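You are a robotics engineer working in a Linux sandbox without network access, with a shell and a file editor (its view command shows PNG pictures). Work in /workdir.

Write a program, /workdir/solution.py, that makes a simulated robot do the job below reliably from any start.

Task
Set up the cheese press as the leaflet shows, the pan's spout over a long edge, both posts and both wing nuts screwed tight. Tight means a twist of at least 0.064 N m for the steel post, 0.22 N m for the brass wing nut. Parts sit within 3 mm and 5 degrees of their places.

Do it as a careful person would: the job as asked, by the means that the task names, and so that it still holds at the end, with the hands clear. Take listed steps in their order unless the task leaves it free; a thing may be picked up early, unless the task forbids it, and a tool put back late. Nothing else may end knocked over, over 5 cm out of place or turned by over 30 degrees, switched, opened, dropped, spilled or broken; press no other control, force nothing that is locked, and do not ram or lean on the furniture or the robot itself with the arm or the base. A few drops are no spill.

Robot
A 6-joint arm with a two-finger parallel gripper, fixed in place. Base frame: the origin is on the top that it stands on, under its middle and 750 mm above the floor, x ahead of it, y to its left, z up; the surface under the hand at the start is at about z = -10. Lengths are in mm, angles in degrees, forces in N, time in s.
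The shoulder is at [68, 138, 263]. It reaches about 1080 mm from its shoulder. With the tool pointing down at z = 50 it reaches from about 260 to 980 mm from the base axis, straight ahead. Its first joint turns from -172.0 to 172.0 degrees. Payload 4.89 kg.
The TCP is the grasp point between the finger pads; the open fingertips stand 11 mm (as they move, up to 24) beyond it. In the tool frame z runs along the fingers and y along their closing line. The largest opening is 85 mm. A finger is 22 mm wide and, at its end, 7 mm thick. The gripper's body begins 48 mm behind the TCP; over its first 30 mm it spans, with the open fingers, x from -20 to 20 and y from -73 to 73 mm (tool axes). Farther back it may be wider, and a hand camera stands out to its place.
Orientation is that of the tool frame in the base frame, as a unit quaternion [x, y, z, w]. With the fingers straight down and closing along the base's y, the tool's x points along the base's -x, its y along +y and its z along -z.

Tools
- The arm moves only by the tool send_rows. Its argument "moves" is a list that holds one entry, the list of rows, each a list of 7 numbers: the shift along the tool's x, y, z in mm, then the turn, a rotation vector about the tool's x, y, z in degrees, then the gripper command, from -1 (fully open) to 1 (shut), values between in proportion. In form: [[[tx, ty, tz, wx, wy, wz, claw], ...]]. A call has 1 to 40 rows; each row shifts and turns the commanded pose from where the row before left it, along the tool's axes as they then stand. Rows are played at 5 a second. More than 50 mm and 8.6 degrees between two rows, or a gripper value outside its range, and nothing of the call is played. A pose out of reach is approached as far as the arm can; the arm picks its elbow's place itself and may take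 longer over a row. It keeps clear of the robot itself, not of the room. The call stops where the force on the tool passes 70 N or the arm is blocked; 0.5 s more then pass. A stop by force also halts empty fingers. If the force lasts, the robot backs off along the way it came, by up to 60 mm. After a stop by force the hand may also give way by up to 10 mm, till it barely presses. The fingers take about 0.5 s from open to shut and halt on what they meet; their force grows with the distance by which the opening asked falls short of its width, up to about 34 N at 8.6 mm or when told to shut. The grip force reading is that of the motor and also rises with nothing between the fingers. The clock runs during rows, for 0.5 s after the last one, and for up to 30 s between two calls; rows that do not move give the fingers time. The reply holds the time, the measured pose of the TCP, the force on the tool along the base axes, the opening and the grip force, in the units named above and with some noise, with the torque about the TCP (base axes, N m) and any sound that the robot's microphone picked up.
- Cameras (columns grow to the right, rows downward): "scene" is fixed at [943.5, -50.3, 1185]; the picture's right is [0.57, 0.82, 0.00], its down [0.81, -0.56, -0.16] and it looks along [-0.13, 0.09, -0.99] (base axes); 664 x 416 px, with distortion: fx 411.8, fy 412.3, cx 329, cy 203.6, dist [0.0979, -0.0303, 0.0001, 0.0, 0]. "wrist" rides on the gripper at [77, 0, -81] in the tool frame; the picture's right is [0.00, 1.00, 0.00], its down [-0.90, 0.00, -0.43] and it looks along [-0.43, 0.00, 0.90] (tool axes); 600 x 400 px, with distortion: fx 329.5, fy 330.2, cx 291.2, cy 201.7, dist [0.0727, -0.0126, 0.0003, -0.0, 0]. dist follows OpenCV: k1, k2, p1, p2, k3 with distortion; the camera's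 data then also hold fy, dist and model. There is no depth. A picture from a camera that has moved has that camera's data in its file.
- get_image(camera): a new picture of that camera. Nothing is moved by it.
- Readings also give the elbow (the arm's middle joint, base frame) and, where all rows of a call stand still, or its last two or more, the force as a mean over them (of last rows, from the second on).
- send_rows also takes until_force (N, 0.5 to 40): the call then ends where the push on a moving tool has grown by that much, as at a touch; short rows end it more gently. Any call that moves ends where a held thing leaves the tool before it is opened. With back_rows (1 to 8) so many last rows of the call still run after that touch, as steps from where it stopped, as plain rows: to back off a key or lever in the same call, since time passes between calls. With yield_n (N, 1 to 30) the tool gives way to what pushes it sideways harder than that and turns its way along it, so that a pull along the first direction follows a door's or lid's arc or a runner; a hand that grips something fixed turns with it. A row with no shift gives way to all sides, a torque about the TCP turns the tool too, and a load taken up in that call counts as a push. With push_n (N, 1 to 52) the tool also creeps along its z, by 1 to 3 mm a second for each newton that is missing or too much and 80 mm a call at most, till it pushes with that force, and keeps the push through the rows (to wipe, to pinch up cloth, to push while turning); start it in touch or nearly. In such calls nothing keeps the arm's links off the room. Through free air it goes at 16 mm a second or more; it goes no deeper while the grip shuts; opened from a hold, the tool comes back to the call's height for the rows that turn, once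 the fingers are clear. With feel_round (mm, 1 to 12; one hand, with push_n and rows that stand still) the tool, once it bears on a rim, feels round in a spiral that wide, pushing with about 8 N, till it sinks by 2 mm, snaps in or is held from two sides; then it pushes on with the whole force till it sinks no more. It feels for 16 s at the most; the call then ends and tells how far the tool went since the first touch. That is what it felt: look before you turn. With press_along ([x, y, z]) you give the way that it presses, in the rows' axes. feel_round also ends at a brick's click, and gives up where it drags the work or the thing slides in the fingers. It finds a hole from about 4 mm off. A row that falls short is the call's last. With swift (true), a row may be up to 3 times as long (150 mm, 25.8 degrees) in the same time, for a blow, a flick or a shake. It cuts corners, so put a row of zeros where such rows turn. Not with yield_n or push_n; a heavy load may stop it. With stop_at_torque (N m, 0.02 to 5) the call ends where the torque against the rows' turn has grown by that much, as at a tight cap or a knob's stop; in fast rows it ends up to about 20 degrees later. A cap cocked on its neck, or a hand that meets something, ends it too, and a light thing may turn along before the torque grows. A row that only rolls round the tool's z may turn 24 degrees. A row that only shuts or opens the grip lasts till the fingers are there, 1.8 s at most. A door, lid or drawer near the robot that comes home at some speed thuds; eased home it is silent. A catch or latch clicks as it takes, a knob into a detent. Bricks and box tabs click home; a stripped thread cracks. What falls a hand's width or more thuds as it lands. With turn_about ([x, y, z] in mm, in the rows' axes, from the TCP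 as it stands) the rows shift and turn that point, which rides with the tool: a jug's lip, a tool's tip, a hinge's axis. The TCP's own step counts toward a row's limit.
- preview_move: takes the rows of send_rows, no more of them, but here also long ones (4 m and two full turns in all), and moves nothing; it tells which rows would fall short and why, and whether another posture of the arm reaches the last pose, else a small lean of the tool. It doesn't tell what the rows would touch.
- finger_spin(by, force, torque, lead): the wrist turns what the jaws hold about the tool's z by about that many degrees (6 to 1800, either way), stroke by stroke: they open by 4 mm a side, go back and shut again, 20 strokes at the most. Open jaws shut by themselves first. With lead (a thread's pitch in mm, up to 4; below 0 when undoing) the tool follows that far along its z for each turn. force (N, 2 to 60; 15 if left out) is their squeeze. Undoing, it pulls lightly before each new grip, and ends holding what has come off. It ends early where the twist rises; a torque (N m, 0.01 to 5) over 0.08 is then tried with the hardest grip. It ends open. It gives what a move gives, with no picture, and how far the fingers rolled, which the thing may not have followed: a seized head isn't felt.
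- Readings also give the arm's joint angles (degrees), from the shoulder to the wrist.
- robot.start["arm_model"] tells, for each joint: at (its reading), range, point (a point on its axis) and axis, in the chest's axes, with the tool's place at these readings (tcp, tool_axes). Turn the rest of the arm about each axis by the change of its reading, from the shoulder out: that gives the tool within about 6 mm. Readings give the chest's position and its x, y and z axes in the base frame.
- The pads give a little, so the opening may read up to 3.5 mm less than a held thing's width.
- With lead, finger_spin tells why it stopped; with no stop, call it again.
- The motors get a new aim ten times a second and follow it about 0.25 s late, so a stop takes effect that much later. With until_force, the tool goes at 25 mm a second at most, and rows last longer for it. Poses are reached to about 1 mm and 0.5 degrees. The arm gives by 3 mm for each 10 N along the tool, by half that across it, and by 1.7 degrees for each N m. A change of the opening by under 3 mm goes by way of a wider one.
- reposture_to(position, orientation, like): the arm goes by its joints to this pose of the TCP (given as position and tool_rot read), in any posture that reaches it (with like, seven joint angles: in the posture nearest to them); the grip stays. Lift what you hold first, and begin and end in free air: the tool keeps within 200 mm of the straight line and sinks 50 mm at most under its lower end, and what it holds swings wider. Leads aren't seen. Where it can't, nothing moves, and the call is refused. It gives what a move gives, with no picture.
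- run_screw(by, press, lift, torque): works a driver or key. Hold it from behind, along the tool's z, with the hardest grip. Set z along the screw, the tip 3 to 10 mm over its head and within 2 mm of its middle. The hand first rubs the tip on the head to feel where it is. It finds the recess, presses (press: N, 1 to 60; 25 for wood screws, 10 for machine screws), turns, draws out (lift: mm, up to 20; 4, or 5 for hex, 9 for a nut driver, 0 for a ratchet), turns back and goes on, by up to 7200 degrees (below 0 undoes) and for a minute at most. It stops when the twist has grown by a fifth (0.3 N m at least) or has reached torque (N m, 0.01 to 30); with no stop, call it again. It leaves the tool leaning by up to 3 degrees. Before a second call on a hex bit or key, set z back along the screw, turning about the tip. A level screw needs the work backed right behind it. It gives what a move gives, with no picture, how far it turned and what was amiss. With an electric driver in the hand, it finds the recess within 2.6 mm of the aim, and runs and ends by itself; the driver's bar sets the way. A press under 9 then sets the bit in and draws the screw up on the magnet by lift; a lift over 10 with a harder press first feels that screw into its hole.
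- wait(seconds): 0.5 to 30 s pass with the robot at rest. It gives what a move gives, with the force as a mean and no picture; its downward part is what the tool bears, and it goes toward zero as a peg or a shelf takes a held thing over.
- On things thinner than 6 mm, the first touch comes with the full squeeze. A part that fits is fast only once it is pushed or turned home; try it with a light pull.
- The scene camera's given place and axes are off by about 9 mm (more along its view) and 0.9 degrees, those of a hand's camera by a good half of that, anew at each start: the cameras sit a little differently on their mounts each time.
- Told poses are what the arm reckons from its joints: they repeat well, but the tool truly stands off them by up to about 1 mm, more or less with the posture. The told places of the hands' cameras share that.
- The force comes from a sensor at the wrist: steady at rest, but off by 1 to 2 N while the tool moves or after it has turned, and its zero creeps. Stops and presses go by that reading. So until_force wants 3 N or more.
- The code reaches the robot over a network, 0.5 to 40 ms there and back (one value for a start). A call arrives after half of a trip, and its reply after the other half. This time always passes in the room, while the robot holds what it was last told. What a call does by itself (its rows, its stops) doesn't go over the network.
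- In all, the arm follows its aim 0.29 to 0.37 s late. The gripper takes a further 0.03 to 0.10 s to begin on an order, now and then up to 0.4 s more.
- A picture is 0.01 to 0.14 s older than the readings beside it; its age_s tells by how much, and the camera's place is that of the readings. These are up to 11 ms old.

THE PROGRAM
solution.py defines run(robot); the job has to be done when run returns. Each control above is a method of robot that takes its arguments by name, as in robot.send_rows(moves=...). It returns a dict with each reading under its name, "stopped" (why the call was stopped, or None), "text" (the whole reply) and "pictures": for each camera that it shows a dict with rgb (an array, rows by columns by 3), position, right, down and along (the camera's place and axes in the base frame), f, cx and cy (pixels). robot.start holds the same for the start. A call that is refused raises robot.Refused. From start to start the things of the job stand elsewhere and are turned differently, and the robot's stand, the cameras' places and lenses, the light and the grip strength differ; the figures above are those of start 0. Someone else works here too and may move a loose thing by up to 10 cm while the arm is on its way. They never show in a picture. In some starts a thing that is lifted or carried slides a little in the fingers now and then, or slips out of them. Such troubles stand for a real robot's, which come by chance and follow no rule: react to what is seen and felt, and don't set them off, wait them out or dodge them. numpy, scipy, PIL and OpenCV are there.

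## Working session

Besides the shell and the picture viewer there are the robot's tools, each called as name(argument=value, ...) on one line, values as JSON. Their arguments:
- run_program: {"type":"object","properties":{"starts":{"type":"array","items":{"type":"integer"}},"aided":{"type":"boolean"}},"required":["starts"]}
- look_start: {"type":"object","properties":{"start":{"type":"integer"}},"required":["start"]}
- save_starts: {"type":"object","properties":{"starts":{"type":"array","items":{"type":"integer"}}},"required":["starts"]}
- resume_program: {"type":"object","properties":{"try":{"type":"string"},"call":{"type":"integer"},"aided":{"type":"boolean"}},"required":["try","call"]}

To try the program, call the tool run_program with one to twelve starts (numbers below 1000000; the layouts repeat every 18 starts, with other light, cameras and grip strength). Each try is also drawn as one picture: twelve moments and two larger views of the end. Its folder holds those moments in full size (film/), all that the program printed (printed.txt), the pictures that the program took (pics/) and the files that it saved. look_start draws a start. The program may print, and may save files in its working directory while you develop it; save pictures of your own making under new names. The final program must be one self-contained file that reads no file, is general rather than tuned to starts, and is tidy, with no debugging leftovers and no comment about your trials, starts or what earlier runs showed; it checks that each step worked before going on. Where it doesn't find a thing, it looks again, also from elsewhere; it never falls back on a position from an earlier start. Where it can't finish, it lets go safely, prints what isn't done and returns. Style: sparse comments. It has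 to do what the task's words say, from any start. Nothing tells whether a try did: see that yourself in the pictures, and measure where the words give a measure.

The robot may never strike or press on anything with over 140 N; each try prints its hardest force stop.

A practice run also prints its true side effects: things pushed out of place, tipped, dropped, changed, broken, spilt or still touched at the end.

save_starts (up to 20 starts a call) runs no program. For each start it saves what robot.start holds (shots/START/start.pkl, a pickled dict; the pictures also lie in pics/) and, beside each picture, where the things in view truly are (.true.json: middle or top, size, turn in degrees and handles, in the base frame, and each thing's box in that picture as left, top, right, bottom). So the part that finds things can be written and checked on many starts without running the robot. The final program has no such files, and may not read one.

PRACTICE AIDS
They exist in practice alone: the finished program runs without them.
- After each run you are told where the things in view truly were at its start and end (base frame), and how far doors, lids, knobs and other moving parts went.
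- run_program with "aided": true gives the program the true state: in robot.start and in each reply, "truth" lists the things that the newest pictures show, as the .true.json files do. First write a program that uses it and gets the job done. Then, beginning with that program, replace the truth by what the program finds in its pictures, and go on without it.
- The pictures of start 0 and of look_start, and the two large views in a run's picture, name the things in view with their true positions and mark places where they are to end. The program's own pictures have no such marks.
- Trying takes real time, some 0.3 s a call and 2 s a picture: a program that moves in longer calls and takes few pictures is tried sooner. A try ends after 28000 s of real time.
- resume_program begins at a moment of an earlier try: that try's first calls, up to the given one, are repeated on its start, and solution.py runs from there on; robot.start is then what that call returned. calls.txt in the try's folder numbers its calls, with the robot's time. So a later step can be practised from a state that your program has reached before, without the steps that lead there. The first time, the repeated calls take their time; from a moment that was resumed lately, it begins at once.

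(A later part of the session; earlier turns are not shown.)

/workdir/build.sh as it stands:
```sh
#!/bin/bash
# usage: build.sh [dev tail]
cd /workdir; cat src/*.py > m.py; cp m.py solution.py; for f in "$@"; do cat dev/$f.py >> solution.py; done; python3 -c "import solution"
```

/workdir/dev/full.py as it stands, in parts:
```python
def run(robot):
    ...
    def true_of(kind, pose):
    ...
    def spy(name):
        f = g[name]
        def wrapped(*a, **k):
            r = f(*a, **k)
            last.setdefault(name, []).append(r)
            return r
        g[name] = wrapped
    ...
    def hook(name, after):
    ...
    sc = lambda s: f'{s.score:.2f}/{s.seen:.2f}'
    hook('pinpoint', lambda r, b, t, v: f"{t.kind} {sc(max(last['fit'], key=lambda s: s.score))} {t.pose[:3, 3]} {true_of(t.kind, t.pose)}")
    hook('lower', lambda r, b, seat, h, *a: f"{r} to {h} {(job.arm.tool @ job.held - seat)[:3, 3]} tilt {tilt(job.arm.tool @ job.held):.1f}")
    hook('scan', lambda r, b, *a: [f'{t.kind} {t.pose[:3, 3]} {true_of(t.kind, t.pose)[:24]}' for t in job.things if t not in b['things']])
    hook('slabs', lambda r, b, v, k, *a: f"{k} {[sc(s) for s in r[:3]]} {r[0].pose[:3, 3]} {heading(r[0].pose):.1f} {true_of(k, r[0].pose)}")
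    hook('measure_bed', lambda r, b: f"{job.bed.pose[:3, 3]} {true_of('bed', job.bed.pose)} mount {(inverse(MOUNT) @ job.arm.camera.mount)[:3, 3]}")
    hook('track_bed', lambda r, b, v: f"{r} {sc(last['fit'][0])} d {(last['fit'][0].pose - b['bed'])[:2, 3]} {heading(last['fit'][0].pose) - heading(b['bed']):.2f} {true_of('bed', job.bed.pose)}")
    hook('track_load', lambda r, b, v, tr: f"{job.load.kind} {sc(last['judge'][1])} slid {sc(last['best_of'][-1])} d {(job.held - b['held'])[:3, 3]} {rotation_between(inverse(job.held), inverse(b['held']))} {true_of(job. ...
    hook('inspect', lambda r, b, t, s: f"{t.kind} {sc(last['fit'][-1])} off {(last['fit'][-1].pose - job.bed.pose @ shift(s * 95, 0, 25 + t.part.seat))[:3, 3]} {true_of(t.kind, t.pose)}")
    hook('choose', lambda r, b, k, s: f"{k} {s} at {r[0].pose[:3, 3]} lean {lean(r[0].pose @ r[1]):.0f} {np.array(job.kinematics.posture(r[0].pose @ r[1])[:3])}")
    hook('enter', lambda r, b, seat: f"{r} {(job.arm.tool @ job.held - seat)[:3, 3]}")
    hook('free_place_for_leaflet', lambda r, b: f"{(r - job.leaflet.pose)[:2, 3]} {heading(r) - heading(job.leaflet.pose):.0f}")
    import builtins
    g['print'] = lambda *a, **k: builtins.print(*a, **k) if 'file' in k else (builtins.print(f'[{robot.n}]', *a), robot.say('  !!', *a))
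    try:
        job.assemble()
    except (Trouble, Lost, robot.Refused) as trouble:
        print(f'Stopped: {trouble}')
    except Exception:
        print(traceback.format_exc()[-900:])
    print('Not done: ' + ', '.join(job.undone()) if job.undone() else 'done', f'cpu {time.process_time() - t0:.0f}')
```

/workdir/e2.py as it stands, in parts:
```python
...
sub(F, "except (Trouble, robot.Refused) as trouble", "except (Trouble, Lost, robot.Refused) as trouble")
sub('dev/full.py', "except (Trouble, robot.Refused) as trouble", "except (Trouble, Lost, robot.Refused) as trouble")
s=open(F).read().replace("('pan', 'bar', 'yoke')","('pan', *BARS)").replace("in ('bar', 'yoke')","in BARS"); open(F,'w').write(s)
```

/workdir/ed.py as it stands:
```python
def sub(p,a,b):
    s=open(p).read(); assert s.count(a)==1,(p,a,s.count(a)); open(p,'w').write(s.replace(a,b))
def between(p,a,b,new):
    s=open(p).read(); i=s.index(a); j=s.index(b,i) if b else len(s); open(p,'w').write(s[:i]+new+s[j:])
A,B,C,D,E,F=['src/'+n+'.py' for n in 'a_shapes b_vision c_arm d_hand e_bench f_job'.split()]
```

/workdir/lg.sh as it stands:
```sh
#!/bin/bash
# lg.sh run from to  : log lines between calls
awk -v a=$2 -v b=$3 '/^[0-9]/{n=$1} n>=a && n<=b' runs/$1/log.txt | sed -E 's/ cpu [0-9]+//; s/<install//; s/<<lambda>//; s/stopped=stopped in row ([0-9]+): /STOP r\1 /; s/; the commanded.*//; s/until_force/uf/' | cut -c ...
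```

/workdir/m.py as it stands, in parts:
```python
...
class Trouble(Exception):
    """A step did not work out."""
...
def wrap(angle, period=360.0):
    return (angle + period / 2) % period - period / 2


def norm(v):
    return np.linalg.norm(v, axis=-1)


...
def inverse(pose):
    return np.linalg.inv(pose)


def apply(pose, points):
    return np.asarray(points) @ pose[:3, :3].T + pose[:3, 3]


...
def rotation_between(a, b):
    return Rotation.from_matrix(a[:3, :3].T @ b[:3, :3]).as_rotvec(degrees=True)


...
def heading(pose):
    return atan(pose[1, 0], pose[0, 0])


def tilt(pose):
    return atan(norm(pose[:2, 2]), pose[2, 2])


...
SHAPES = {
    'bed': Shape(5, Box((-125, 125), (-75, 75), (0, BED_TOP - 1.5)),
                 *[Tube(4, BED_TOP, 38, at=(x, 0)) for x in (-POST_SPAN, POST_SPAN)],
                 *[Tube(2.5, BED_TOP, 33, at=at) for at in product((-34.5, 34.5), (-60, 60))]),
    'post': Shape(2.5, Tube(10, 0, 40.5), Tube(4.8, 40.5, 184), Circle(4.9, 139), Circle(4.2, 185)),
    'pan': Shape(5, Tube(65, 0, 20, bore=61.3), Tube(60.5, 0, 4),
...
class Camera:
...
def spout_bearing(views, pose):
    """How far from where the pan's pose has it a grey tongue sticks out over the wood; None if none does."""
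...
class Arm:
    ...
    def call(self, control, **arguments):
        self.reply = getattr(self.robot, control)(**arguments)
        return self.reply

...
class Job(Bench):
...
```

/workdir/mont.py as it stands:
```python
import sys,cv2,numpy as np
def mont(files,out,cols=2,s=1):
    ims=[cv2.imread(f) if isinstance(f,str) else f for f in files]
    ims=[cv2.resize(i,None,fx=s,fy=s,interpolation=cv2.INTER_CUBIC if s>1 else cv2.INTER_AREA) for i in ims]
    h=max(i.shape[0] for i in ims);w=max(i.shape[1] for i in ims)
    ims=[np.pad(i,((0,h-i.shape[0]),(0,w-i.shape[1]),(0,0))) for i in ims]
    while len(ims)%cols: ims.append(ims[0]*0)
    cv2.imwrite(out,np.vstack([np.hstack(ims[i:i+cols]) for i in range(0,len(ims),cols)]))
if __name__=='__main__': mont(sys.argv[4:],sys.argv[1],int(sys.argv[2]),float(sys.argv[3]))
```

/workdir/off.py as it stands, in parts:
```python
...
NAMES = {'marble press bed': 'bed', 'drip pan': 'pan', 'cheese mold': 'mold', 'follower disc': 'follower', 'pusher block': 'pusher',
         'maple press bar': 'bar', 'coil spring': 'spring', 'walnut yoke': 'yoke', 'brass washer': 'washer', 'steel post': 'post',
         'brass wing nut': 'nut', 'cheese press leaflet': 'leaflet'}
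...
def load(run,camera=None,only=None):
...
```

```bash
cd /workdir && cp dev/dropper.py dev/dropper0.py && cat > dev/dropper.py <<'EOF'


_pick = Job.pick
def _dropping_pick(job, kind, side):
    arm = job.arm
    if not hasattr(job, 'rng'):
        job.rng, job.orig, job.done = np.random.default_rng(int(os.getcwd().split('start')[-1].split('_')[0])), arm.play, set()
    rng = job.rng
    chance = 0.6 if kind in ('post', 'spring', 'nut') else 0.3
    left = [int(min(rng.exponential(12), 35)) + 7 if (kind, side) not in job.done and rng.random() < chance else 9999]
    job.done.add((kind, side))
    def play(poses, hold=0, **o):
        if job.load and arm.held_width and len(poses) >= left[0] and not o:
            n, left[0] = max(left[0], 1), 9999
            claws = [1.0] * n + [float(1 - 2 * (arm.opening + 3) / 85)] * 3
            ps = (poses + [poses[-1]] * 3)[:n + 3]
            rows = [[*map(float, (inverse(a) @ b)[:3, 3]), *map(float, rotation_between(a, b)), c] for a, b, c in zip([arm.tool, *ps], ps, claws)]
            for first in range(0, len(rows), 40):
                arm.call('send_rows', moves=[rows[first:first + 40]])
            arm.held_width = None
            raise Trouble(f'DROP from {(ps[n - 1] @ job.held)[2, 3] - job.table:.0f}')
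        if job.load:
            left[0] -= len(poses)
            if left[0] < 0:
                left[0] = 9999
        return job.orig(poses, hold, **o)
    arm.play = play
    _pick(job, kind, side)


Job.pick = _dropping_pick
EOF
python3 - <<'EOF'
from ed import *
sub('dev/full.py', "    import builtins", """    def near(kind, pose):
        c = [(norm(apply(pose, SHAPES[kind].middle) - t['centre']), t['tilt']) for t in robot.truth if NAMES.get(t['name']) == kind]
        return 'e%.0f T%d' % min(c) if c else '-'
    hook('locate', lambda r, b, k, v, *a: f"{k} views {len(v)} " + '; '.join(f'{sc(s)} t{tilt(s.pose):.0f} {near(k, s.pose)}' for s in r[:4]))
    hook('polish', lambda r, b, k, *a: f"{k} {sc(r)} t{tilt(r.pose):.0f} {near(k, r.pose)}")
    hook('aim_wings', lambda r, b, n, v: f"{sc(last['best_of'][-1])} was {sc(last['fit'][9])} d {wrap(heading(last['fit'][9].pose) - heading(n.pose), 180):.0f} {true_of('nut', n.pose)}")
    hook('wrench_foot', lambda r, b, p: f"{r}")
    import builtins""")
sub('dev/full.py', """hook('inspect', lambda r, b, t, s: f"{t.kind} {sc""", """spy('spout_bearing')
    hook('inspect', lambda r, b, t, s, *a: f"{t.kind} {sc""")
sub('dev/full.py', """25 + t.part.seat))[:3, 3]} {true_of(t.kind, t.pose)}""", """25 + t.part.seat))[:3, 3]} {true_of(t.kind, t.pose)} {r} {last.get('spout_bearing', '')}""")
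EOF
./build.sh log full dropper; cat st.py; cat > t7.py <<'EOF'
from off import *
import re
for run in sorted(glob.glob('runs/015_start*')):
    L=open(run+'/log.txt').read().split('\n')
    for i,l in enumerate(L):
        if '## inspect pan' in l:
            ns=[int(x.split()[0]) for x in L[i-8:i] if ' PIC ' in x][-2:]
            st=pickle.load(open(f'{run}/p{ns[-1]:04d}.pkl','rb'))['state']
            vs=load(run,Camera(st['mount']),ns); P=[p for k,p,_ in st['things'] if k=='pan'][0]
            print(run,spout_bearing(vs,P),[spout_bearing([v],P) for v in vs])
EOF
python3 t7.py
```

```text
# st.py RUNPREFIX : inspect offsets and peck counts by kind
import glob,re,sys,numpy as np,collections
np.set_printoptions(precision=1,suppress=True,linewidth=200)
R=collections.defaultdict(list); P=collections.defaultdict(list)
for f in sorted(glob.glob(f'runs/{sys.argv[1]}*/log.txt')):
    n=0
    for l in open(f):
        if '## enter False' in l: n+=1
        m=re.search(r'## inspect (\w+) ([\d.]+)/([\d.]+) off \[(.*?)\]',l)
        if m:
            R[m[1]].append([float(m[2]),*map(float,m[4].split())]); P[m[1]].append(n); n=0
for k,a in R.items():
    a=np.array(a); r=np.hypot(a[:,1],a[:,2])
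    print(f'{k:8s} score min {a[:,0].min():.2f} mean off',a[:,1:].mean(0),f'r {r.mean():.1f} max {r.max():.1f} dz {a[:,3].min():.1f}..{a[:,3].max():.1f} pecks',[p for p in P[k] if p])
runs/015_start12 0.0 [np.float64(0.0), np.float64(0.0)]
runs/015_start2 0.0 [np.float64(0.0), np.float64(0.0)]
runs/015_start21 0.0 [np.float64(0.0), np.float64(0.0)]
runs/015_start22 0.0 [np.float64(0.0), np.float64(0.0)]
runs/015_start23 -2.0 [np.float64(-2.0), np.float64(0.0)]
runs/015_start26 0.0 [np.float64(0.0), np.float64(0.0)]
runs/015_start27 0.0 [np.float64(0.0), np.float64(0.0)]
runs/015_start29 0.0 [np.float64(0.0), np.float64(0.0)]
runs/015_start31 0.0 [np.float64(-2.0), np.float64(0.0)]
runs/015_start33 -2.0 [np.float64(-2.0), np.float64(-2.0)]
runs/015_start7 0.0 [np.float64(0.0), np.float64(0.0)]
```

run_program(starts=[1,7,41,2,12,27], aided=true)

```text
start 1: the program ran to its end; ended at 2065 s after 763 calls; force stops 0; side effects: none; picture: runs/017_start1/film.png
truly, at the start (base frame, mm): marble press bed middle [622.0, 94.0, 19.0], turned 42.0 degrees; drip pan middle [348.0, -269.0, 18.0], turned 45.0 degrees; cheese mold middle [522.0, -117.0, 43.0], turned 45.0 degrees; follower disc middle [389.0, -100.0, 25.0], turned 45.0 degrees; pusher block middle [462.0, -211.0, 31.0], turned 45.0 degrees; maple press bar middle [918.0, 185.0, 24.0], turned 45.0 degrees; coil spring middle [760.0, 201.0, 24.0], turned 45.0 degrees; coil spring middle [799.0, 240.0, 24.0], turned 45.0 degrees; walnut yoke middle [873.0, 230.0, 22.0], turned 45.0 degrees; brass washer middle [1032.0, 302.0, 18.0], turned 45.0 degrees; brass washer middle [989.0, 344.0, 18.0], turned 45.0 degrees; steel post middle [840.0, 376.0, 101.0], turned 45.0 degrees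; brass wing nut middle [849.0, 290.0, 19.0], turned 45.0 degrees; steel post middle [897.0, 433.0, 101.0], turned 45.0 degrees; brass wing nut middle [909.0, 350.0, 19.0], turned 45.0 degrees; cheese press leaflet middle [329.0, 294.0, 133.0], turned 59.0 degrees
truly, at the end (base frame, mm): marble press bed middle [622.0, 95.0, 19.0], turned 42.0 degrees; drip pan middle [614.0, 104.0, 35.0], turned -138.0 degrees; cheese mold middle [621.0, 95.0, 64.0], turned 86.0 degrees; follower disc middle [622.0, 96.0, 88.0], turned 56.0 degrees; pusher block middle [622.0, 97.0, 103.0], turned 57.0 degrees; maple press bar middle [621.0, 96.0, 134.0], turned 42.0 degrees; coil spring middle [692.0, 160.0, 158.0], turned 147.0 degrees; coil spring middle [551.0, 33.0, 158.0], turned -3.0 degrees; walnut yoke middle [622.0, 97.0, 180.0], turned 42.0 degrees; brass washer middle [692.0, 159.0, 188.0], turned -34.0 degrees; brass washer middle [551.0, 32.0, 188.0], turned -29.0 degrees; steel post middle [551.0, 32.0, 118.0], turned -3.0 degrees; brass wing nut middle [727.0, 181.0, 12.0], turned -48.0 degrees; steel post middle [692.0, 159.0, 118.0], turned -34.0 degrees; brass wing nut middle [551.0, 32.0, 210.0], turned -48.0 degrees
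[58] fitting the post: DROP from 100
[207] fitting the pan: it left the fingers
[358] fitting the spring: DROP from 232
[410] fitting the spring: DROP from 64
[583] fitting the nut: DROP from 240
[608] fitting the nut: it left the fingers
[747] fitting the nut: there is no way to grip it
[749] fitting the nut: there is no way to grip it
[751] fitting the nut: there is no way to grip it
[753] fitting the nut: there is no way to grip it
[755] fitting the nut: there is no way to grip it
[757] fitting the nut: there is no way to grip it
[759] fitting the nut: there is no way to grip it
[761] fitting the nut: there is no way to grip it
[763] Stopped: fitting the nut failed
[763] Not done: nut, tightening the nuts cpu 688

start 7: the program ran to its end; ended at 1897 s after 887 calls; force stops 0; side effects: none; picture: runs/017_start7/film.png
truly, at the start (base frame, mm): marble press bed middle [631.0, 83.0, 19.0], turned 46.0 degrees; drip pan middle [337.0, -269.0, 18.0], turned 39.0 degrees; cheese mold middle [523.0, -133.0, 43.0], turned 39.0 degrees; follower disc middle [393.0, -104.0, 25.0], turned 39.0 degrees; pusher block middle [455.0, -221.0, 31.0], turned 39.0 degrees; maple press bar middle [918.0, 185.0, 24.0], turned 45.0 degrees; coil spring middle [760.0, 202.0, 24.0], turned 45.0 degrees; coil spring middle [799.0, 240.0, 24.0], turned 45.0 degrees; walnut yoke middle [873.0, 231.0, 22.0], turned 45.0 degrees; brass washer middle [1032.0, 302.0, 18.0], turned 45.0 degrees; brass washer middle [989.0, 344.0, 18.0], turned 45.0 degrees; steel post middle [840.0, 376.0, 101.0], turned 45.0 degrees; brass wing nut middle [849.0, 290.0, 19.0], turned 45.0 degrees; steel post middle [897.0, 433.0, 101.0], turned 45.0 degrees; brass wing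 nut middle [909.0, 350.0, 19.0], turned 45.0 degrees; cheese press leaflet middle [408.0, 378.0, 133.0], turned 33.0 degrees
truly, at the end (base frame, mm): marble press bed middle [631.0, 83.0, 19.0], turned 46.0 degrees; drip pan middle [639.0, 74.0, 35.0], turned 46.0 degrees; cheese mold middle [630.0, 83.0, 64.0], turned 83.0 degrees; follower disc middle [630.0, 83.0, 87.0], turned 55.0 degrees; pusher block middle [630.0, 83.0, 103.0], turned -57.0 degrees; maple press bar middle [631.0, 84.0, 133.0], turned 45.0 degrees; walnut yoke middle [630.0, 83.0, 179.0], turned 46.0 degrees; brass washer middle [697.0, 151.0, 187.0], turned -29.0 degrees; brass washer middle [563.0, 15.0, 188.0], turned -26.0 degrees; steel post middle [564.0, 15.0, 118.0], turned -40.0 degrees; brass wing nut middle [564.0, 15.0, 201.0], turned -92.0 degrees; steel post middle [697.0, 151.0, 118.0], turned -29.0 degrees; brass wing nut middle [697.0, 151.0, 201.0], turned -153.0 degrees
[33] fitting the post: it left the fingers
[290] fitting the mold: DROP from 86
[363] fitting the pusher: DROP from 135
[438] fitting the spring: DROP from 164
[487] fitting the spring: DROP from 240
[591] fitting the washer: it is not where it was
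[887] done cpu 313

start 41: the program ran to its end; ended at 1839 s after 815 calls; force stops 0; side effects: none; picture: runs/017_start41/film.png
truly, at the start (base frame, mm): marble press bed middle [719.0, -43.0, 9.0], turned 87.0 degrees; drip pan middle [802.0, -499.0, 8.0], turned 94.0 degrees; cheese mold middle [801.0, -268.0, 33.0], turned 94.0 degrees; follower disc middle [702.0, -357.0, 15.0], turned 94.0 degrees; pusher block middle [833.0, -375.0, 21.0], turned 94.0 degrees; maple press bar middle [868.0, 230.0, 14.0], turned 90.0 degrees; coil spring middle [745.0, 130.0, 14.0], turned 90.0 degrees; coil spring middle [745.0, 185.0, 14.0], turned 90.0 degrees; walnut yoke middle [804.0, 230.0, 12.0], turned 90.0 degrees; brass washer middle [866.0, 393.0, 8.0], turned 90.0 degrees; brass washer middle [806.0, 393.0, 8.0], turned 90.0 degrees; steel post middle [678.0, 310.0, 91.0], turned 90.0 degrees; brass wing nut middle [745.0, 255.0, 9.0], turned 90.0 degrees; steel post middle [678.0, 390.0, 91.0], turned 90.0 degrees; brass wing nut middle [745.0, 340.0, 9.0], turned 90.0 degrees; gingham napkin middle [291.0, 347.0, 10.0], its own corners [[385.0, 295.0, -9.0], [348.0, 393.0, -9.0], [285.0, 472.0, -9.0], [173.0, 292.0, -8.0]], 23% lying open
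truly, at the end (base frame, mm): marble press bed middle [719.0, -43.0, 9.0], turned 87.0 degrees; drip pan middle [730.0, -44.0, 25.0], turned 87.0 degrees; cheese mold middle [718.0, -44.0, 54.0], turned 62.0 degrees; follower disc middle [718.0, -42.0, 77.0], turned 121.0 degrees; pusher block middle [717.0, -43.0, 93.0], turned -11.0 degrees; maple press bar middle [720.0, -43.0, 123.0], turned -93.0 degrees; walnut yoke middle [718.0, -44.0, 169.0], turned -93.0 degrees; brass washer middle [724.0, 52.0, 177.0], turned 26.0 degrees; brass washer middle [714.0, -137.0, 178.0], turned 27.0 degrees; steel post middle [724.0, 52.0, 108.0], turned -78.0 degrees; brass wing nut middle [724.0, 52.0, 191.0], turned -115.0 degrees; steel post middle [715.0, -138.0, 108.0], turned 58.0 degrees; brass wing nut middle [715.0, -138.0, 191.0], turned -51.0 degrees
[50] fitting the post: it left the fingers
[75] fitting the post: it left the fingers
[276] fitting the pan: DROP from 181
[375] fitting the pusher: it left the fingers
[815] done cpu 362

start 2: the program ran to its end; ended at 1235 s after 366 calls; force stops 0; side effects: none; picture: runs/017_start2/film.png
truly, at the start (base frame, mm): marble press bed middle [735.0, -50.0, 9.0], turned 90.0 degrees; drip pan middle [802.0, -496.0, 8.0], turned 93.0 degrees; cheese mold middle [803.0, -266.0, 33.0], turned 93.0 degrees; follower disc middle [702.0, -354.0, 15.0], turned 93.0 degrees; pusher block middle [834.0, -372.0, 21.0], turned 93.0 degrees; maple press bar middle [868.0, 230.0, 14.0], turned 90.0 degrees; coil spring middle [745.0, 130.0, 14.0], turned 90.0 degrees; coil spring middle [745.0, 185.0, 14.0], turned 90.0 degrees; walnut yoke middle [804.0, 230.0, 12.0], turned 90.0 degrees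; brass washer middle [866.0, 393.0, 8.0], turned 90.0 degrees; brass washer middle [806.0, 393.0, 8.0], turned 90.0 degrees; steel post middle [678.0, 310.0, 91.0], turned 90.0 degrees; brass wing nut middle [745.0, 255.0, 9.0], turned 90.0 degrees; steel post middle [678.0, 390.0, 91.0], turned 90.0 degrees; brass wing nut middle [745.0, 340.0, 9.0], turned 90.0 degrees; cheese press leaflet middle [373.0, -7.0, 123.0], turned 109.0 degrees
truly, at the end (base frame, mm): marble press bed middle [735.0, -50.0, 9.0], turned 90.0 degrees; drip pan middle [790.0, -446.0, 8.0], turned 86.0 degrees; cheese mold middle [803.0, -266.0, 33.0], turned 93.0 degrees; follower disc middle [702.0, -354.0, 15.0], turned 93.0 degrees; pusher block middle [836.0, -370.0, 21.0], turned 95.0 degrees; maple press bar middle [868.0, 230.0, 14.0], turned 90.0 degrees; coil spring middle [745.0, 130.0, 14.0], turned 90.0 degrees; coil spring middle [745.0, 185.0, 14.0], turned 90.0 degrees; walnut yoke middle [804.0, 230.0, 12.0], turned 90.0 degrees; brass washer middle [866.0, 393.0, 8.0], turned 90.0 degrees; brass washer middle [806.0, 393.0, 8.0], turned 90.0 degrees; steel post middle [734.0, -145.0, 108.0], turned 60.0 degrees; brass wing nut middle [745.0, 255.0, 9.0], turned 90.0 degrees; steel post middle [735.0, 45.0, 108.0], turned 60.0 degrees; brass wing nut middle [745.0, 340.0, 9.0], turned 90.0 degrees
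[28] fitting the post: DROP from 84
[173] fitting the pan: DROP from 277
[197] fitting the pan: there is no free way for the arm
[224] fitting the pan: there is no free way for the arm
[251] fitting the pan: there is no free way for the arm
[278] fitting the pan: there is no free way for the arm
[305] fitting the pan: there is no free way for the arm
[332] fitting the pan: there is no free way for the arm
[359] fitting the pan: there is no free way for the arm
[366] Stopped: fitting the pan failed
[366] Not done: pan, mold, follower, pusher, bar, spring, spring, yoke, washer, washer, nut, nut, tightening the nuts cpu 635

start 12: the program ran to its end; ended at 1775 s after 859 calls; force stops 0; side effects: none; picture: runs/017_start12/film.png
truly, at the start (base frame, mm): marble press bed middle [611.0, 106.0, 19.0], turned 48.0 degrees; drip pan middle [366.0, -287.0, 18.0], turned 49.0 degrees; cheese mold middle [529.0, -123.0, 43.0], turned 49.0 degrees; follower disc middle [396.0, -115.0, 25.0], turned 49.0 degrees; pusher block middle [476.0, -221.0, 31.0], turned 49.0 degrees; maple press bar middle [918.0, 185.0, 24.0], turned 45.0 degrees; coil spring middle [760.0, 202.0, 24.0], turned 45.0 degrees; coil spring middle [799.0, 240.0, 24.0], turned 45.0 degrees; walnut yoke middle [873.0, 231.0, 22.0], turned 45.0 degrees; brass washer middle [1032.0, 302.0, 18.0], turned 45.0 degrees; brass washer middle [989.0, 344.0, 18.0], turned 45.0 degrees; steel post middle [840.0, 376.0, 101.0], turned 45.0 degrees; brass wing nut middle [849.0, 290.0, 19.0], turned 45.0 degrees; steel post middle [897.0, 433.0, 101.0], turned 45.0 degrees; brass wing nut middle [909.0, 350.0, 19.0], turned 45.0 degrees; curd board middle [410.0, -182.0, 4.0],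 turned 49.0 degrees
truly, at the end (base frame, mm): marble press bed middle [610.0, 107.0, 19.0], turned 48.0 degrees; drip pan middle [603.0, 114.0, 35.0], turned -131.0 degrees; cheese mold middle [611.0, 107.0, 64.0], turned 97.0 degrees; follower disc middle [610.0, 108.0, 87.0], turned 67.0 degrees; pusher block middle [610.0, 108.0, 103.0], turned 67.0 degrees; maple press bar middle [610.0, 107.0, 133.0], turned 49.0 degrees; walnut yoke middle [610.0, 108.0, 179.0], turned 48.0 degrees; brass washer middle [673.0, 178.0, 187.0], turned -50.0 degrees; brass washer middle [546.0, 36.0, 188.0], turned -28.0 degrees; steel post middle [547.0, 36.0, 118.0], turned 3.0 degrees; brass wing nut middle [547.0, 36.0, 201.0], turned -90.0 degrees; steel post middle [673.0, 178.0, 118.0], turned -27.0 degrees; brass wing nut middle [673.0, 178.0, 201.0], turned -150.0 degrees
[102] fitting the post: DROP from 84
[294] fitting the bar: DROP from 94
[343] fitting the spring: DROP from 114
[399] fitting the spring: DROP from 114
[498] fitting the washer: DROP from 143
[859] done cpu 325

start 27: the program ran to its end; ended at 1804 s after 900 calls; force stops 0; side effects: none; picture: runs/017_start27/film.png
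truly, at the start (base frame, mm): marble press bed middle [632.0, 78.0, 19.0], turned 47.0 degrees; drip pan middle [368.0, -280.0, 18.0], turned 44.0 degrees; cheese mold middle [543.0, -129.0, 43.0], turned 44.0 degrees; follower disc middle [411.0, -111.0, 25.0], turned 44.0 degrees; pusher block middle [482.0, -223.0, 31.0], turned 44.0 degrees; maple press bar middle [918.0, 185.0, 24.0], turned 45.0 degrees; coil spring middle [760.0, 201.0, 24.0], turned 45.0 degrees; coil spring middle [799.0, 240.0, 24.0], turned 45.0 degrees; walnut yoke middle [873.0, 230.0, 22.0], turned 45.0 degrees; brass washer middle [1032.0, 302.0, 18.0], turned 45.0 degrees; brass washer middle [989.0, 344.0, 18.0], turned 45.0 degrees; steel post middle [840.0, 376.0, 101.0], turned 45.0 degrees; brass wing nut middle [849.0, 290.0, 19.0], turned 45.0 degrees; steel post middle [897.0, 433.0, 101.0], turned 45.0 degrees; brass wing nut middle [909.0, 350.0, 19.0], turned 45.0 degrees; cheese press leaflet middle [351.0, 306.0, 133.0], turned 55.0 degrees
truly, at the end (base frame, mm): marble press bed middle [632.0, 79.0, 19.0], turned 47.0 degrees; drip pan middle [625.0, 87.0, 35.0], turned -133.0 degrees; cheese mold middle [632.0, 80.0, 64.0], turned 90.0 degrees; follower disc middle [633.0, 80.0, 87.0], turned 61.0 degrees; pusher block middle [632.0, 80.0, 103.0], turned 65.0 degrees; maple press bar middle [632.0, 79.0, 133.0], turned 47.0 degrees; walnut yoke middle [631.0, 79.0, 179.0], turned 47.0 degrees; brass washer middle [697.0, 149.0, 187.0], turned -26.0 degrees; brass washer middle [566.0, 10.0, 188.0], turned -24.0 degrees; steel post middle [567.0, 9.0, 118.0], turned 2.0 degrees; brass wing nut middle [567.0, 10.0, 201.0], turned -88.0 degrees; steel post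 middle [697.0, 149.0, 118.0], turned -28.0 degrees; brass wing nut middle [697.0, 149.0, 201.0], turned -161.0 degrees
[119] fitting the post: DROP from 107
[310] fitting the pusher: it is not where it was
[384] fitting the spring: DROP from 139
[801] tightening the nuts: the fingers did not close on the nut
[900] done cpu 297
```

```bash
cd /workdir; grep -h "## polish\|## locate\|!!" runs/017_start1/log.txt | cut -c1-170 | head -70; ./lg.sh 017_start2 172 198 170
```

```text
  !! fitting the post: DROP from 100
  ## locate post views 2 0.55/1.00 t0 e1 T0; 0.38/0.66 t95 e184 T0; 0.29/0.92 t94 e211 T0; 0.28/1.00 t0 e25 T0 cpu 156
  ## locate post views 3 0.60/1.00 t0 e1 T0; 0.21/1.00 t1 e14 T0; 0.14/0.87 t95 e105 T0; 0.14/0.98 t0 e13 T0 cpu 161
  ## polish post 0.60/1.00 t0 e1 T0 cpu 163
  ## polish post 0.60/1.00 t0 e0 T0 cpu 169
  ## polish post 0.17/0.84 t90 e105 T0 cpu 173
  !! fitting the pan: it left the fingers
  ## locate pan views 2 0.39/1.00 t1 e12 T0; 0.27/1.00 t3 e30 T0; 0.17/0.98 t0 e207 T0; 0.17/0.94 t25 e218 T0 cpu 225
  ## locate pan views 3 0.42/1.00 t1 e12 T0; 0.27/1.00 t1 e24 T0; 0.22/1.00 t3 e20 T0; 0.20/1.00 t2 e9 T0 cpu 236
  ## polish pan 0.54/1.00 t0 e12 T0 cpu 245
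  ## polish pan 0.30/1.00 t1 e23 T0 cpu 253
  ## polish pan 0.42/1.00 t5 e13 T0 cpu 267
  !! fitting the spring: DROP from 232
  ## locate spring views 2 0.64/1.00 t4 e1 T0; 0.59/1.00 t98 e36 T0; 0.47/0.94 t89 e12 T0; 0.44/0.90 t93 e12 T0 cpu 310
  ## locate spring views 3 0.60/1.00 t2 e1 T0; 0.50/1.00 t1 e8 T0; 0.33/1.00 t2 e8 T0; 0.24/1.00 t89 e9 T0 cpu 312
  ## polish spring 0.60/1.00 t2 e1 T0 cpu 313
  ## polish spring 0.59/1.00 t1 e1 T0 cpu 315
  ## polish spring 0.59/1.00 t2 e0 T0 cpu 316
  !! fitting the spring: DROP from 64
  ## locate spring views 2 0.67/1.00 t2 e1 T0; 0.38/0.94 t86 e169 T1; 0.35/0.92 t2 e125 T0; 0.35/1.00 t3 e168 T0 cpu 335
  ## locate spring views 3 0.61/1.00 t1 e1 T0; 0.39/1.00 t2 e9 T0; 0.36/1.00 t1 e9 T0; 0.24/1.00 t88 e6 T0 cpu 338
  ## polish spring 0.61/1.00 t1 e1 T0 cpu 339
  ## polish spring 0.62/1.00 t1 e1 T0 cpu 341
  ## polish spring 0.61/1.00 t1 e1 T0 cpu 344
  !! fitting the nut: DROP from 240
  ## locate nut views 2 0.53/1.00 t1 e0 T0; 0.39/0.78 t1 e332 T0; 0.32/0.88 t3 e277 T0; 0.32/0.60 t128 e196 T0 cpu 384
  ## locate nut views 3 0.56/1.00 t0 e1 T0; 0.27/1.00 t4 e12 T0; 0.25/1.00 t3 e5 T0; 0.23/1.00 t2 e5 T0 cpu 388
  ## polish nut 0.58/1.00 t1 e1 T0 cpu 390
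  ## polish nut 0.59/1.00 t2 e1 T0 cpu 391
  ## polish nut 0.26/1.00 t4 e5 T0 cpu 393
  !! fitting the nut: it left the fingers
  ## locate nut views 2 0.55/1.00 t125 e56 T69; 0.42/0.92 t87 e168 T69; 0.37/0.91 t2 e149 T69; 0.36/0.98 t2 e118 T69 cpu 422
  ## locate nut views 3 0.19/1.00 t136 e19 T69; 0.17/1.00 t89 e53 T69; 0.15/1.00 t92 e49 T69; 0.13/1.00 t92 e64 T69 cpu 427
  ## polish nut 0.27/1.00 t145 e19 T69 cpu 429
  ## polish nut 0.22/1.00 t92 e57 T69 cpu 435
  ## polish nut 0.17/1.00 t93 e52 T69 cpu 438
  ## locate nut views 3 0.21/0.99 t4 e137 T69; 0.18/0.98 t2 e114 T69; 0.18/1.00 t1 e178 T69; 0.17/0.98 t3 e136 T69 cpu 443
  ## polish nut 0.23/1.00 t8 e137 T69 cpu 447
  ## polish nut 0.18/0.98 t2 e114 T69 cpu 449
  ## polish nut 0.19/1.00 t8 e178 T69 cpu 454
  ## locate nut views 3 0.23/0.96 t4 e105 T69; 0.18/0.88 t0 e125 T69; 0.14/1.00 t3 e137 T69; 0.08/1.00 t125 e166 T69 cpu 457
  ## polish nut 0.25/0.99 t7 e105 T69 cpu 461
  ## polish nut 0.18/0.88 t0 e125 T69 cpu 462
  ## polish nut 0.22/1.00 t8 e129 T69 cpu 468
  ## locate nut views 2 0.34/1.00 t5 e148 T69; 0.34/0.86 t2 e106 T69; 0.29/1.00 t5 e259 T69; 0.29/0.45 t3 e149 T69 cpu 479
  ## locate nut views 3 0.25/0.72 t132 e130 T69; 0.22/0.81 t128 e125 T69; 0.21/0.92 t3 e135 T69; 0.20/0.96 t2 e158 T69 cpu 484
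  ## polish nut 0.25/0.72 t132 e130 T69 cpu 486
  ## polish nut 0.26/0.72 t133 e132 T69 cpu 490
  ## polish nut 0.21/0.92 t3 e135 T69 cpu 491
  ## locate nut views 3 0.17/1.00 t126 e141 T69; 0.15/0.94 t131 e128 T69; 0.15/0.95 t132 e124 T69; 0.10/1.00 t135 e108 T69 cpu 495
  ## polish nut 0.20/1.00 t118 e138 T69 cpu 502
  ## polish nut 0.22/0.93 t46 e127 T69 cpu 508
  ## polish nut 0.24/0.96 t111 e131 T69 cpu 517
  ## locate nut views 3 0.26/1.00 t5 e280 T69; 0.24/1.00 t3 e276 T69; 0.24/1.00 t88 e277 T69; 0.19/1.00 t1 e272 T69 cpu 522
  ## polish nut 0.28/1.00 t8 e280 T69 cpu 524
  ## polish nut 0.27/1.00 t6 e277 T69 cpu 527
  ## polish nut 0.24/1.00 t88 e277 T69 cpu 528
  ## locate nut views 2 0.48/1.00 t2 e33 T0; 0.45/0.58 t0 e327 T69; 0.44/0.45 t1 e346 T69; 0.33/1.00 t1 e313 T69 cpu 554
  ## locate nut views 3 0.27/1.00 t5 e12 T0; 0.17/1.00 t5 e26 T0; 0.16/0.89 t87 e6 T0; 0.13/1.00 t87 e9 T0 cpu 557
  ## polish nut 0.32/1.00 t12 e12 T0 cpu 560
  ## polish nut 0.17/1.00 t5 e26 T0 cpu 561
  ## polish nut 0.18/0.86 t83 e6 T0 cpu 563
  ## locate nut views 3 0.14/1.00 t4 e350 T69; 0.14/1.00 t2 e321 T69; 0.14/1.00 t1 e348 T69; 0.14/1.00 t2 e289 T69 cpu 565
  ## polish nut 0.14/1.00 t4 e350 T69 cpu 566
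  ## polish nut 0.14/1.00 t2 e321 T69 cpu 567
  ## polish nut 0.14/1.00 t1 e348 T69 cpu 568
  ## locate nut views 3 0.12/1.00 t6 e379 T69; 0.11/1.00 t3 e391 T69; 0.11/1.00 t5 e385 T69; 0.10/1.00 t8 e372 T69 cpu 571
  ## polish nut 0.13/1.00 t8 e379 T69 cpu 572
  ## polish nut 0.11/1.00 t3 e391 T69 cpu 573
  ## polish nut 0.11/1.00 t5 e385 T69 cpu 574
172 433.2 probe<lift<pick uf=20 [729.9 -515.5 59.2] F [0.1 0.1 -1.8] tz -0.01 o 4.4 j6 25.9 
173 437.6 follow<go<place [714.8 -389.7 297.2] F [0.1 0.1 -0.4] tz 0.0 o 7.9 j6 32.8 heard=thud
  !! fitting the pan: DROP from 277
174 438.9 grip<release<let_go [714.8 -389.9 297.3] F [-0.12 0.13 -0.14] tz -0.01 o 14.7 j6 32.7 
175 439.7 grip<let_go<retry [714.8 -389.9 297.2] F [-0.15 -0.02 -0.16] tz 0.0 o 14.7 j6 32.7 
176 443.6 follow<go<look [738.1 -66.1 357.3] F [-0.5 -0.2 -0.7] tz -0.03 o 14.7 j6 52.9 
177 PIC wrist look<retry<assemble
  ## track_bed False 0.71/0.70 d [0.3 0.4] -0.06 ERR [-1.3 -0.5 -0.1] yaw -0.4 tilt 0
178 444.9 grip<find_missing [738.1 -66.2 357.3] F [-0.37 -0.08 -0.56] tz -0.04 o 85.1 j6 52.8 
179 448.4 follow<go<look [756.7 -299.9 286.4] F [0.0 0.5 0.3] tz 0.0 o 85.1 j6 42.4 
180 PIC wrist look<views_around<seek
181 452.5 follow<go<look [702.8 -391.6 285.4] F [0.8 -6.8 1.9] tz 0.03 o 85.1 j6 -57.8 
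182 PIC wrist look<views_around<seek
  ## locate pan views 2 0.54/0.99 t1 e13 T0; 0.26/1.00 t2 e27 T0; 0.21/0.96 t24 e176 T0; 0.21/0.77 t2 e200 T0
183 484.3 follow<go<look [742.4 -449.0 193.4] F [0.3 -7.3 2.6] tz 0.03 o 85.1 j6 -58.9 
184 PIC wrist look<views_around<examine
185 488.5 follow<go<look [768.4 -404.3 193.5] F [-0.1 0.2 0.3] tz -0.02 o 85.1 j6 36.2 
186 PIC wrist look<views_around<examine
187 492.6 follow<go<look [812.0 -429.8 193.2] F [-0.7 4.6 -1.6] tz 0.08 o 85.1 j6 127.6 
188 PIC wrist look<views_around<examine
  ## locate pan views 3 0.45/0.99 t0 e12 T0; 0.32/0.99 t0 e22 T0; 0.25/0.99 t4 e15 T0; 0.21/0.89 t1 e16 T0
  ## polish pan 0.55/0.99 t0 e12 T0
  ## polish pan 0.33/0.96 t0 e22 T0
  ## polish pan 0.55/0.99 t0 e12 T0
  ## choose pan 0 at [ 777.9 -439.5   -1.5] lean 7 [-45.4  61.7 -13.3]
189 523.8 grip<pick<_dropping_pick [811.9 -429.7 193.3] F [-0.46 4.25 -1.93] tz 0.08 o 20.0 j6 127.6 
190 526.7 follow<go<look [795.4 -408.7 192.7] F [0.1 3.0 -1.1] tz 0.03 o 20.0 j6 83.3 
191 PIC wrist look<pick<_dropping_pick
  ## pinpoint pan 0.60/0.94 [ 778.  -439.3   -1.5] ERR [-0.6  0.7  0.5] yaw 0.1 tilt 0
192 531.7 follow<go<pick [737.3 -488.4 85.2] F [0.3 -3.6 1.4] tz 0.03 o 20.0 j6 -13.4 
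193 PIC wrist pick<_dropping_pick
  ## pinpoint pan 0.60/0.94 [ 778.  -439.5   -1.5] ERR [-0.6  0.5  0.5] yaw 0.3 tilt 0
194 534.5 probe<pick<_dropping_pick uf=7 [742.5 -491.1 36.2] F [-0.1 0.2 0.3] tz -0.01 o 20.0 j6 -13.9 
195 535.8 probe<pick<_dropping_pick uf=7 [742.7 -492.2 29.8] F [-0.1 -0.1 -0.7] tz 0.01 o 20.0 j6 -13.4 
196 536.8 grip<take<pick [742.9 -492.3 30.1] F [-0.11 -0.16 0.19] tz 0.01 o 3.5 j6 -13.3 
197 538.6 probe<lift<pick uf=20 [742.6 -492.4 60.2] F [0.1 0.2 -1.6] tz -0.03 o 3.5 j6 -13.4 
  !! fitting the pan: there is no free way for the arm
198 540.9 probe<lift<put_back uf=20 [742.3 -492.6 89.8] F [0.1 0.0 -1.6] tz -0.02 o 3.5 j6 -13.4 
```

```bash
cd /workdir && ./lg.sh 017_start1 604 622 140 | grep -v "## "; python3 - <<'EOF'
from drops import *
run='runs/017_start1'
ns=[int(l.split()[0]) for l in open(run+'/log.txt') if ' PIC ' in l and 612<int(l.split()[0])<624]
st=pickle.load(open(f'{run}/p{ns[0]:04d}.pkl','rb'))['state']
vs=load(run,Camera(st['mount']),ns)
print([ (t['centre'],t['tilt']) for t in vs[0].o['truth'] if 'nut' in t['name']])
mont([v.rgb[...,::-1] for v in vs[:2]]+[v.rgb[...,::-1] for v in vs[-2:]],'v/a.png',2,1)
EOF
```

```text
604 1459.8 probe<pick<_dropping_pick uf=7 [822.4 267.5 40.4] F [0.5 0.3 0.2] tz 0.01 o 36.5 j6 -27.3 
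605 1461.0 probe<pick<_dropping_pick uf=7 [823.1 267.6 34.2] F [-0.1 0.2 -0.4] tz 0.0 o 36.5 j6 -27.3 
606 1462.1 grip<take<pick [823.1 267.6 34.2] F [-0.12 0.11 0.12] tz 0.0 o 18.8 j6 -27.3 
607 1463.9 probe<lift<pick uf=20 [822.7 268.3 63.9] F [-0.2 -0.1 -0.9] tz -0.01 o 18.8 j6 -27.2 
608 1468.7 follow<go<place [662.3 128.5 264.5] F [1.8 -0.7 0.2] tz 0.03 o 0.0 j6 12.1 STOP r21 the held thing left the tool
  !! fitting the nut: it left the fingers
609 1469.7 grip<release<let_go [662.1 129.9 264.3] F [1.63 -0.64 0.1] tz 0.03 o 28.8 j6 12.1 
610 1470.6 grip<let_go<retry [662.1 129.9 264.3] F [1.7 -0.63 0.1] tz 0.03 o 28.8 j6 12.1 
611 1472.6 follow<go<look [638.5 91.4 368.4] F [2.1 0.5 -0.9] tz 0.08 o 28.8 j6 9.5 
612 PIC wrist look<retry<assemble
613 1474.1 grip<find_missing [637.7 91.5 368.3] F [1.73 0.76 -0.61] tz 0.06 o 85.2 j6 9.4 
614 1476.2 follow<go<look [589.8 147.5 295.5] F [1.9 -0.9 0.3] tz 0.04 o 85.2 j6 16.8 
615 PIC wrist look<views_around<seek
616 1480.4 follow<go<look [642.8 55.9 295.4] F [-1.1 0.4 -0.3] tz -0.05 o 85.2 j6 -84.5 
617 PIC wrist look<views_around<seek
618 1512.4 follow<go<look [747.7 135.0 145.4] F [-3.1 0.0 -0.8] tz -0.07 o 85.2 j6 -136.4 
619 PIC wrist look<views_around<examine
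620 1519.9 follow<go<look [731.0 139.5 181.6] F [2.1 -1.0 1.1] tz 0.04 o 85.2 j6 15.9 
621 PIC wrist look<views_around<examine
622 1527.1 follow<go<look [772.4 161.3 139.0] F [5.1 -1.6 1.8] tz -0.19 o 85.2 j6 144.7 
[([622.0, 97.0, 180.0], 0), ([727.0, 182.0, 13.0], 69), ([909.0, 350.0, 19.0], 0)]
```

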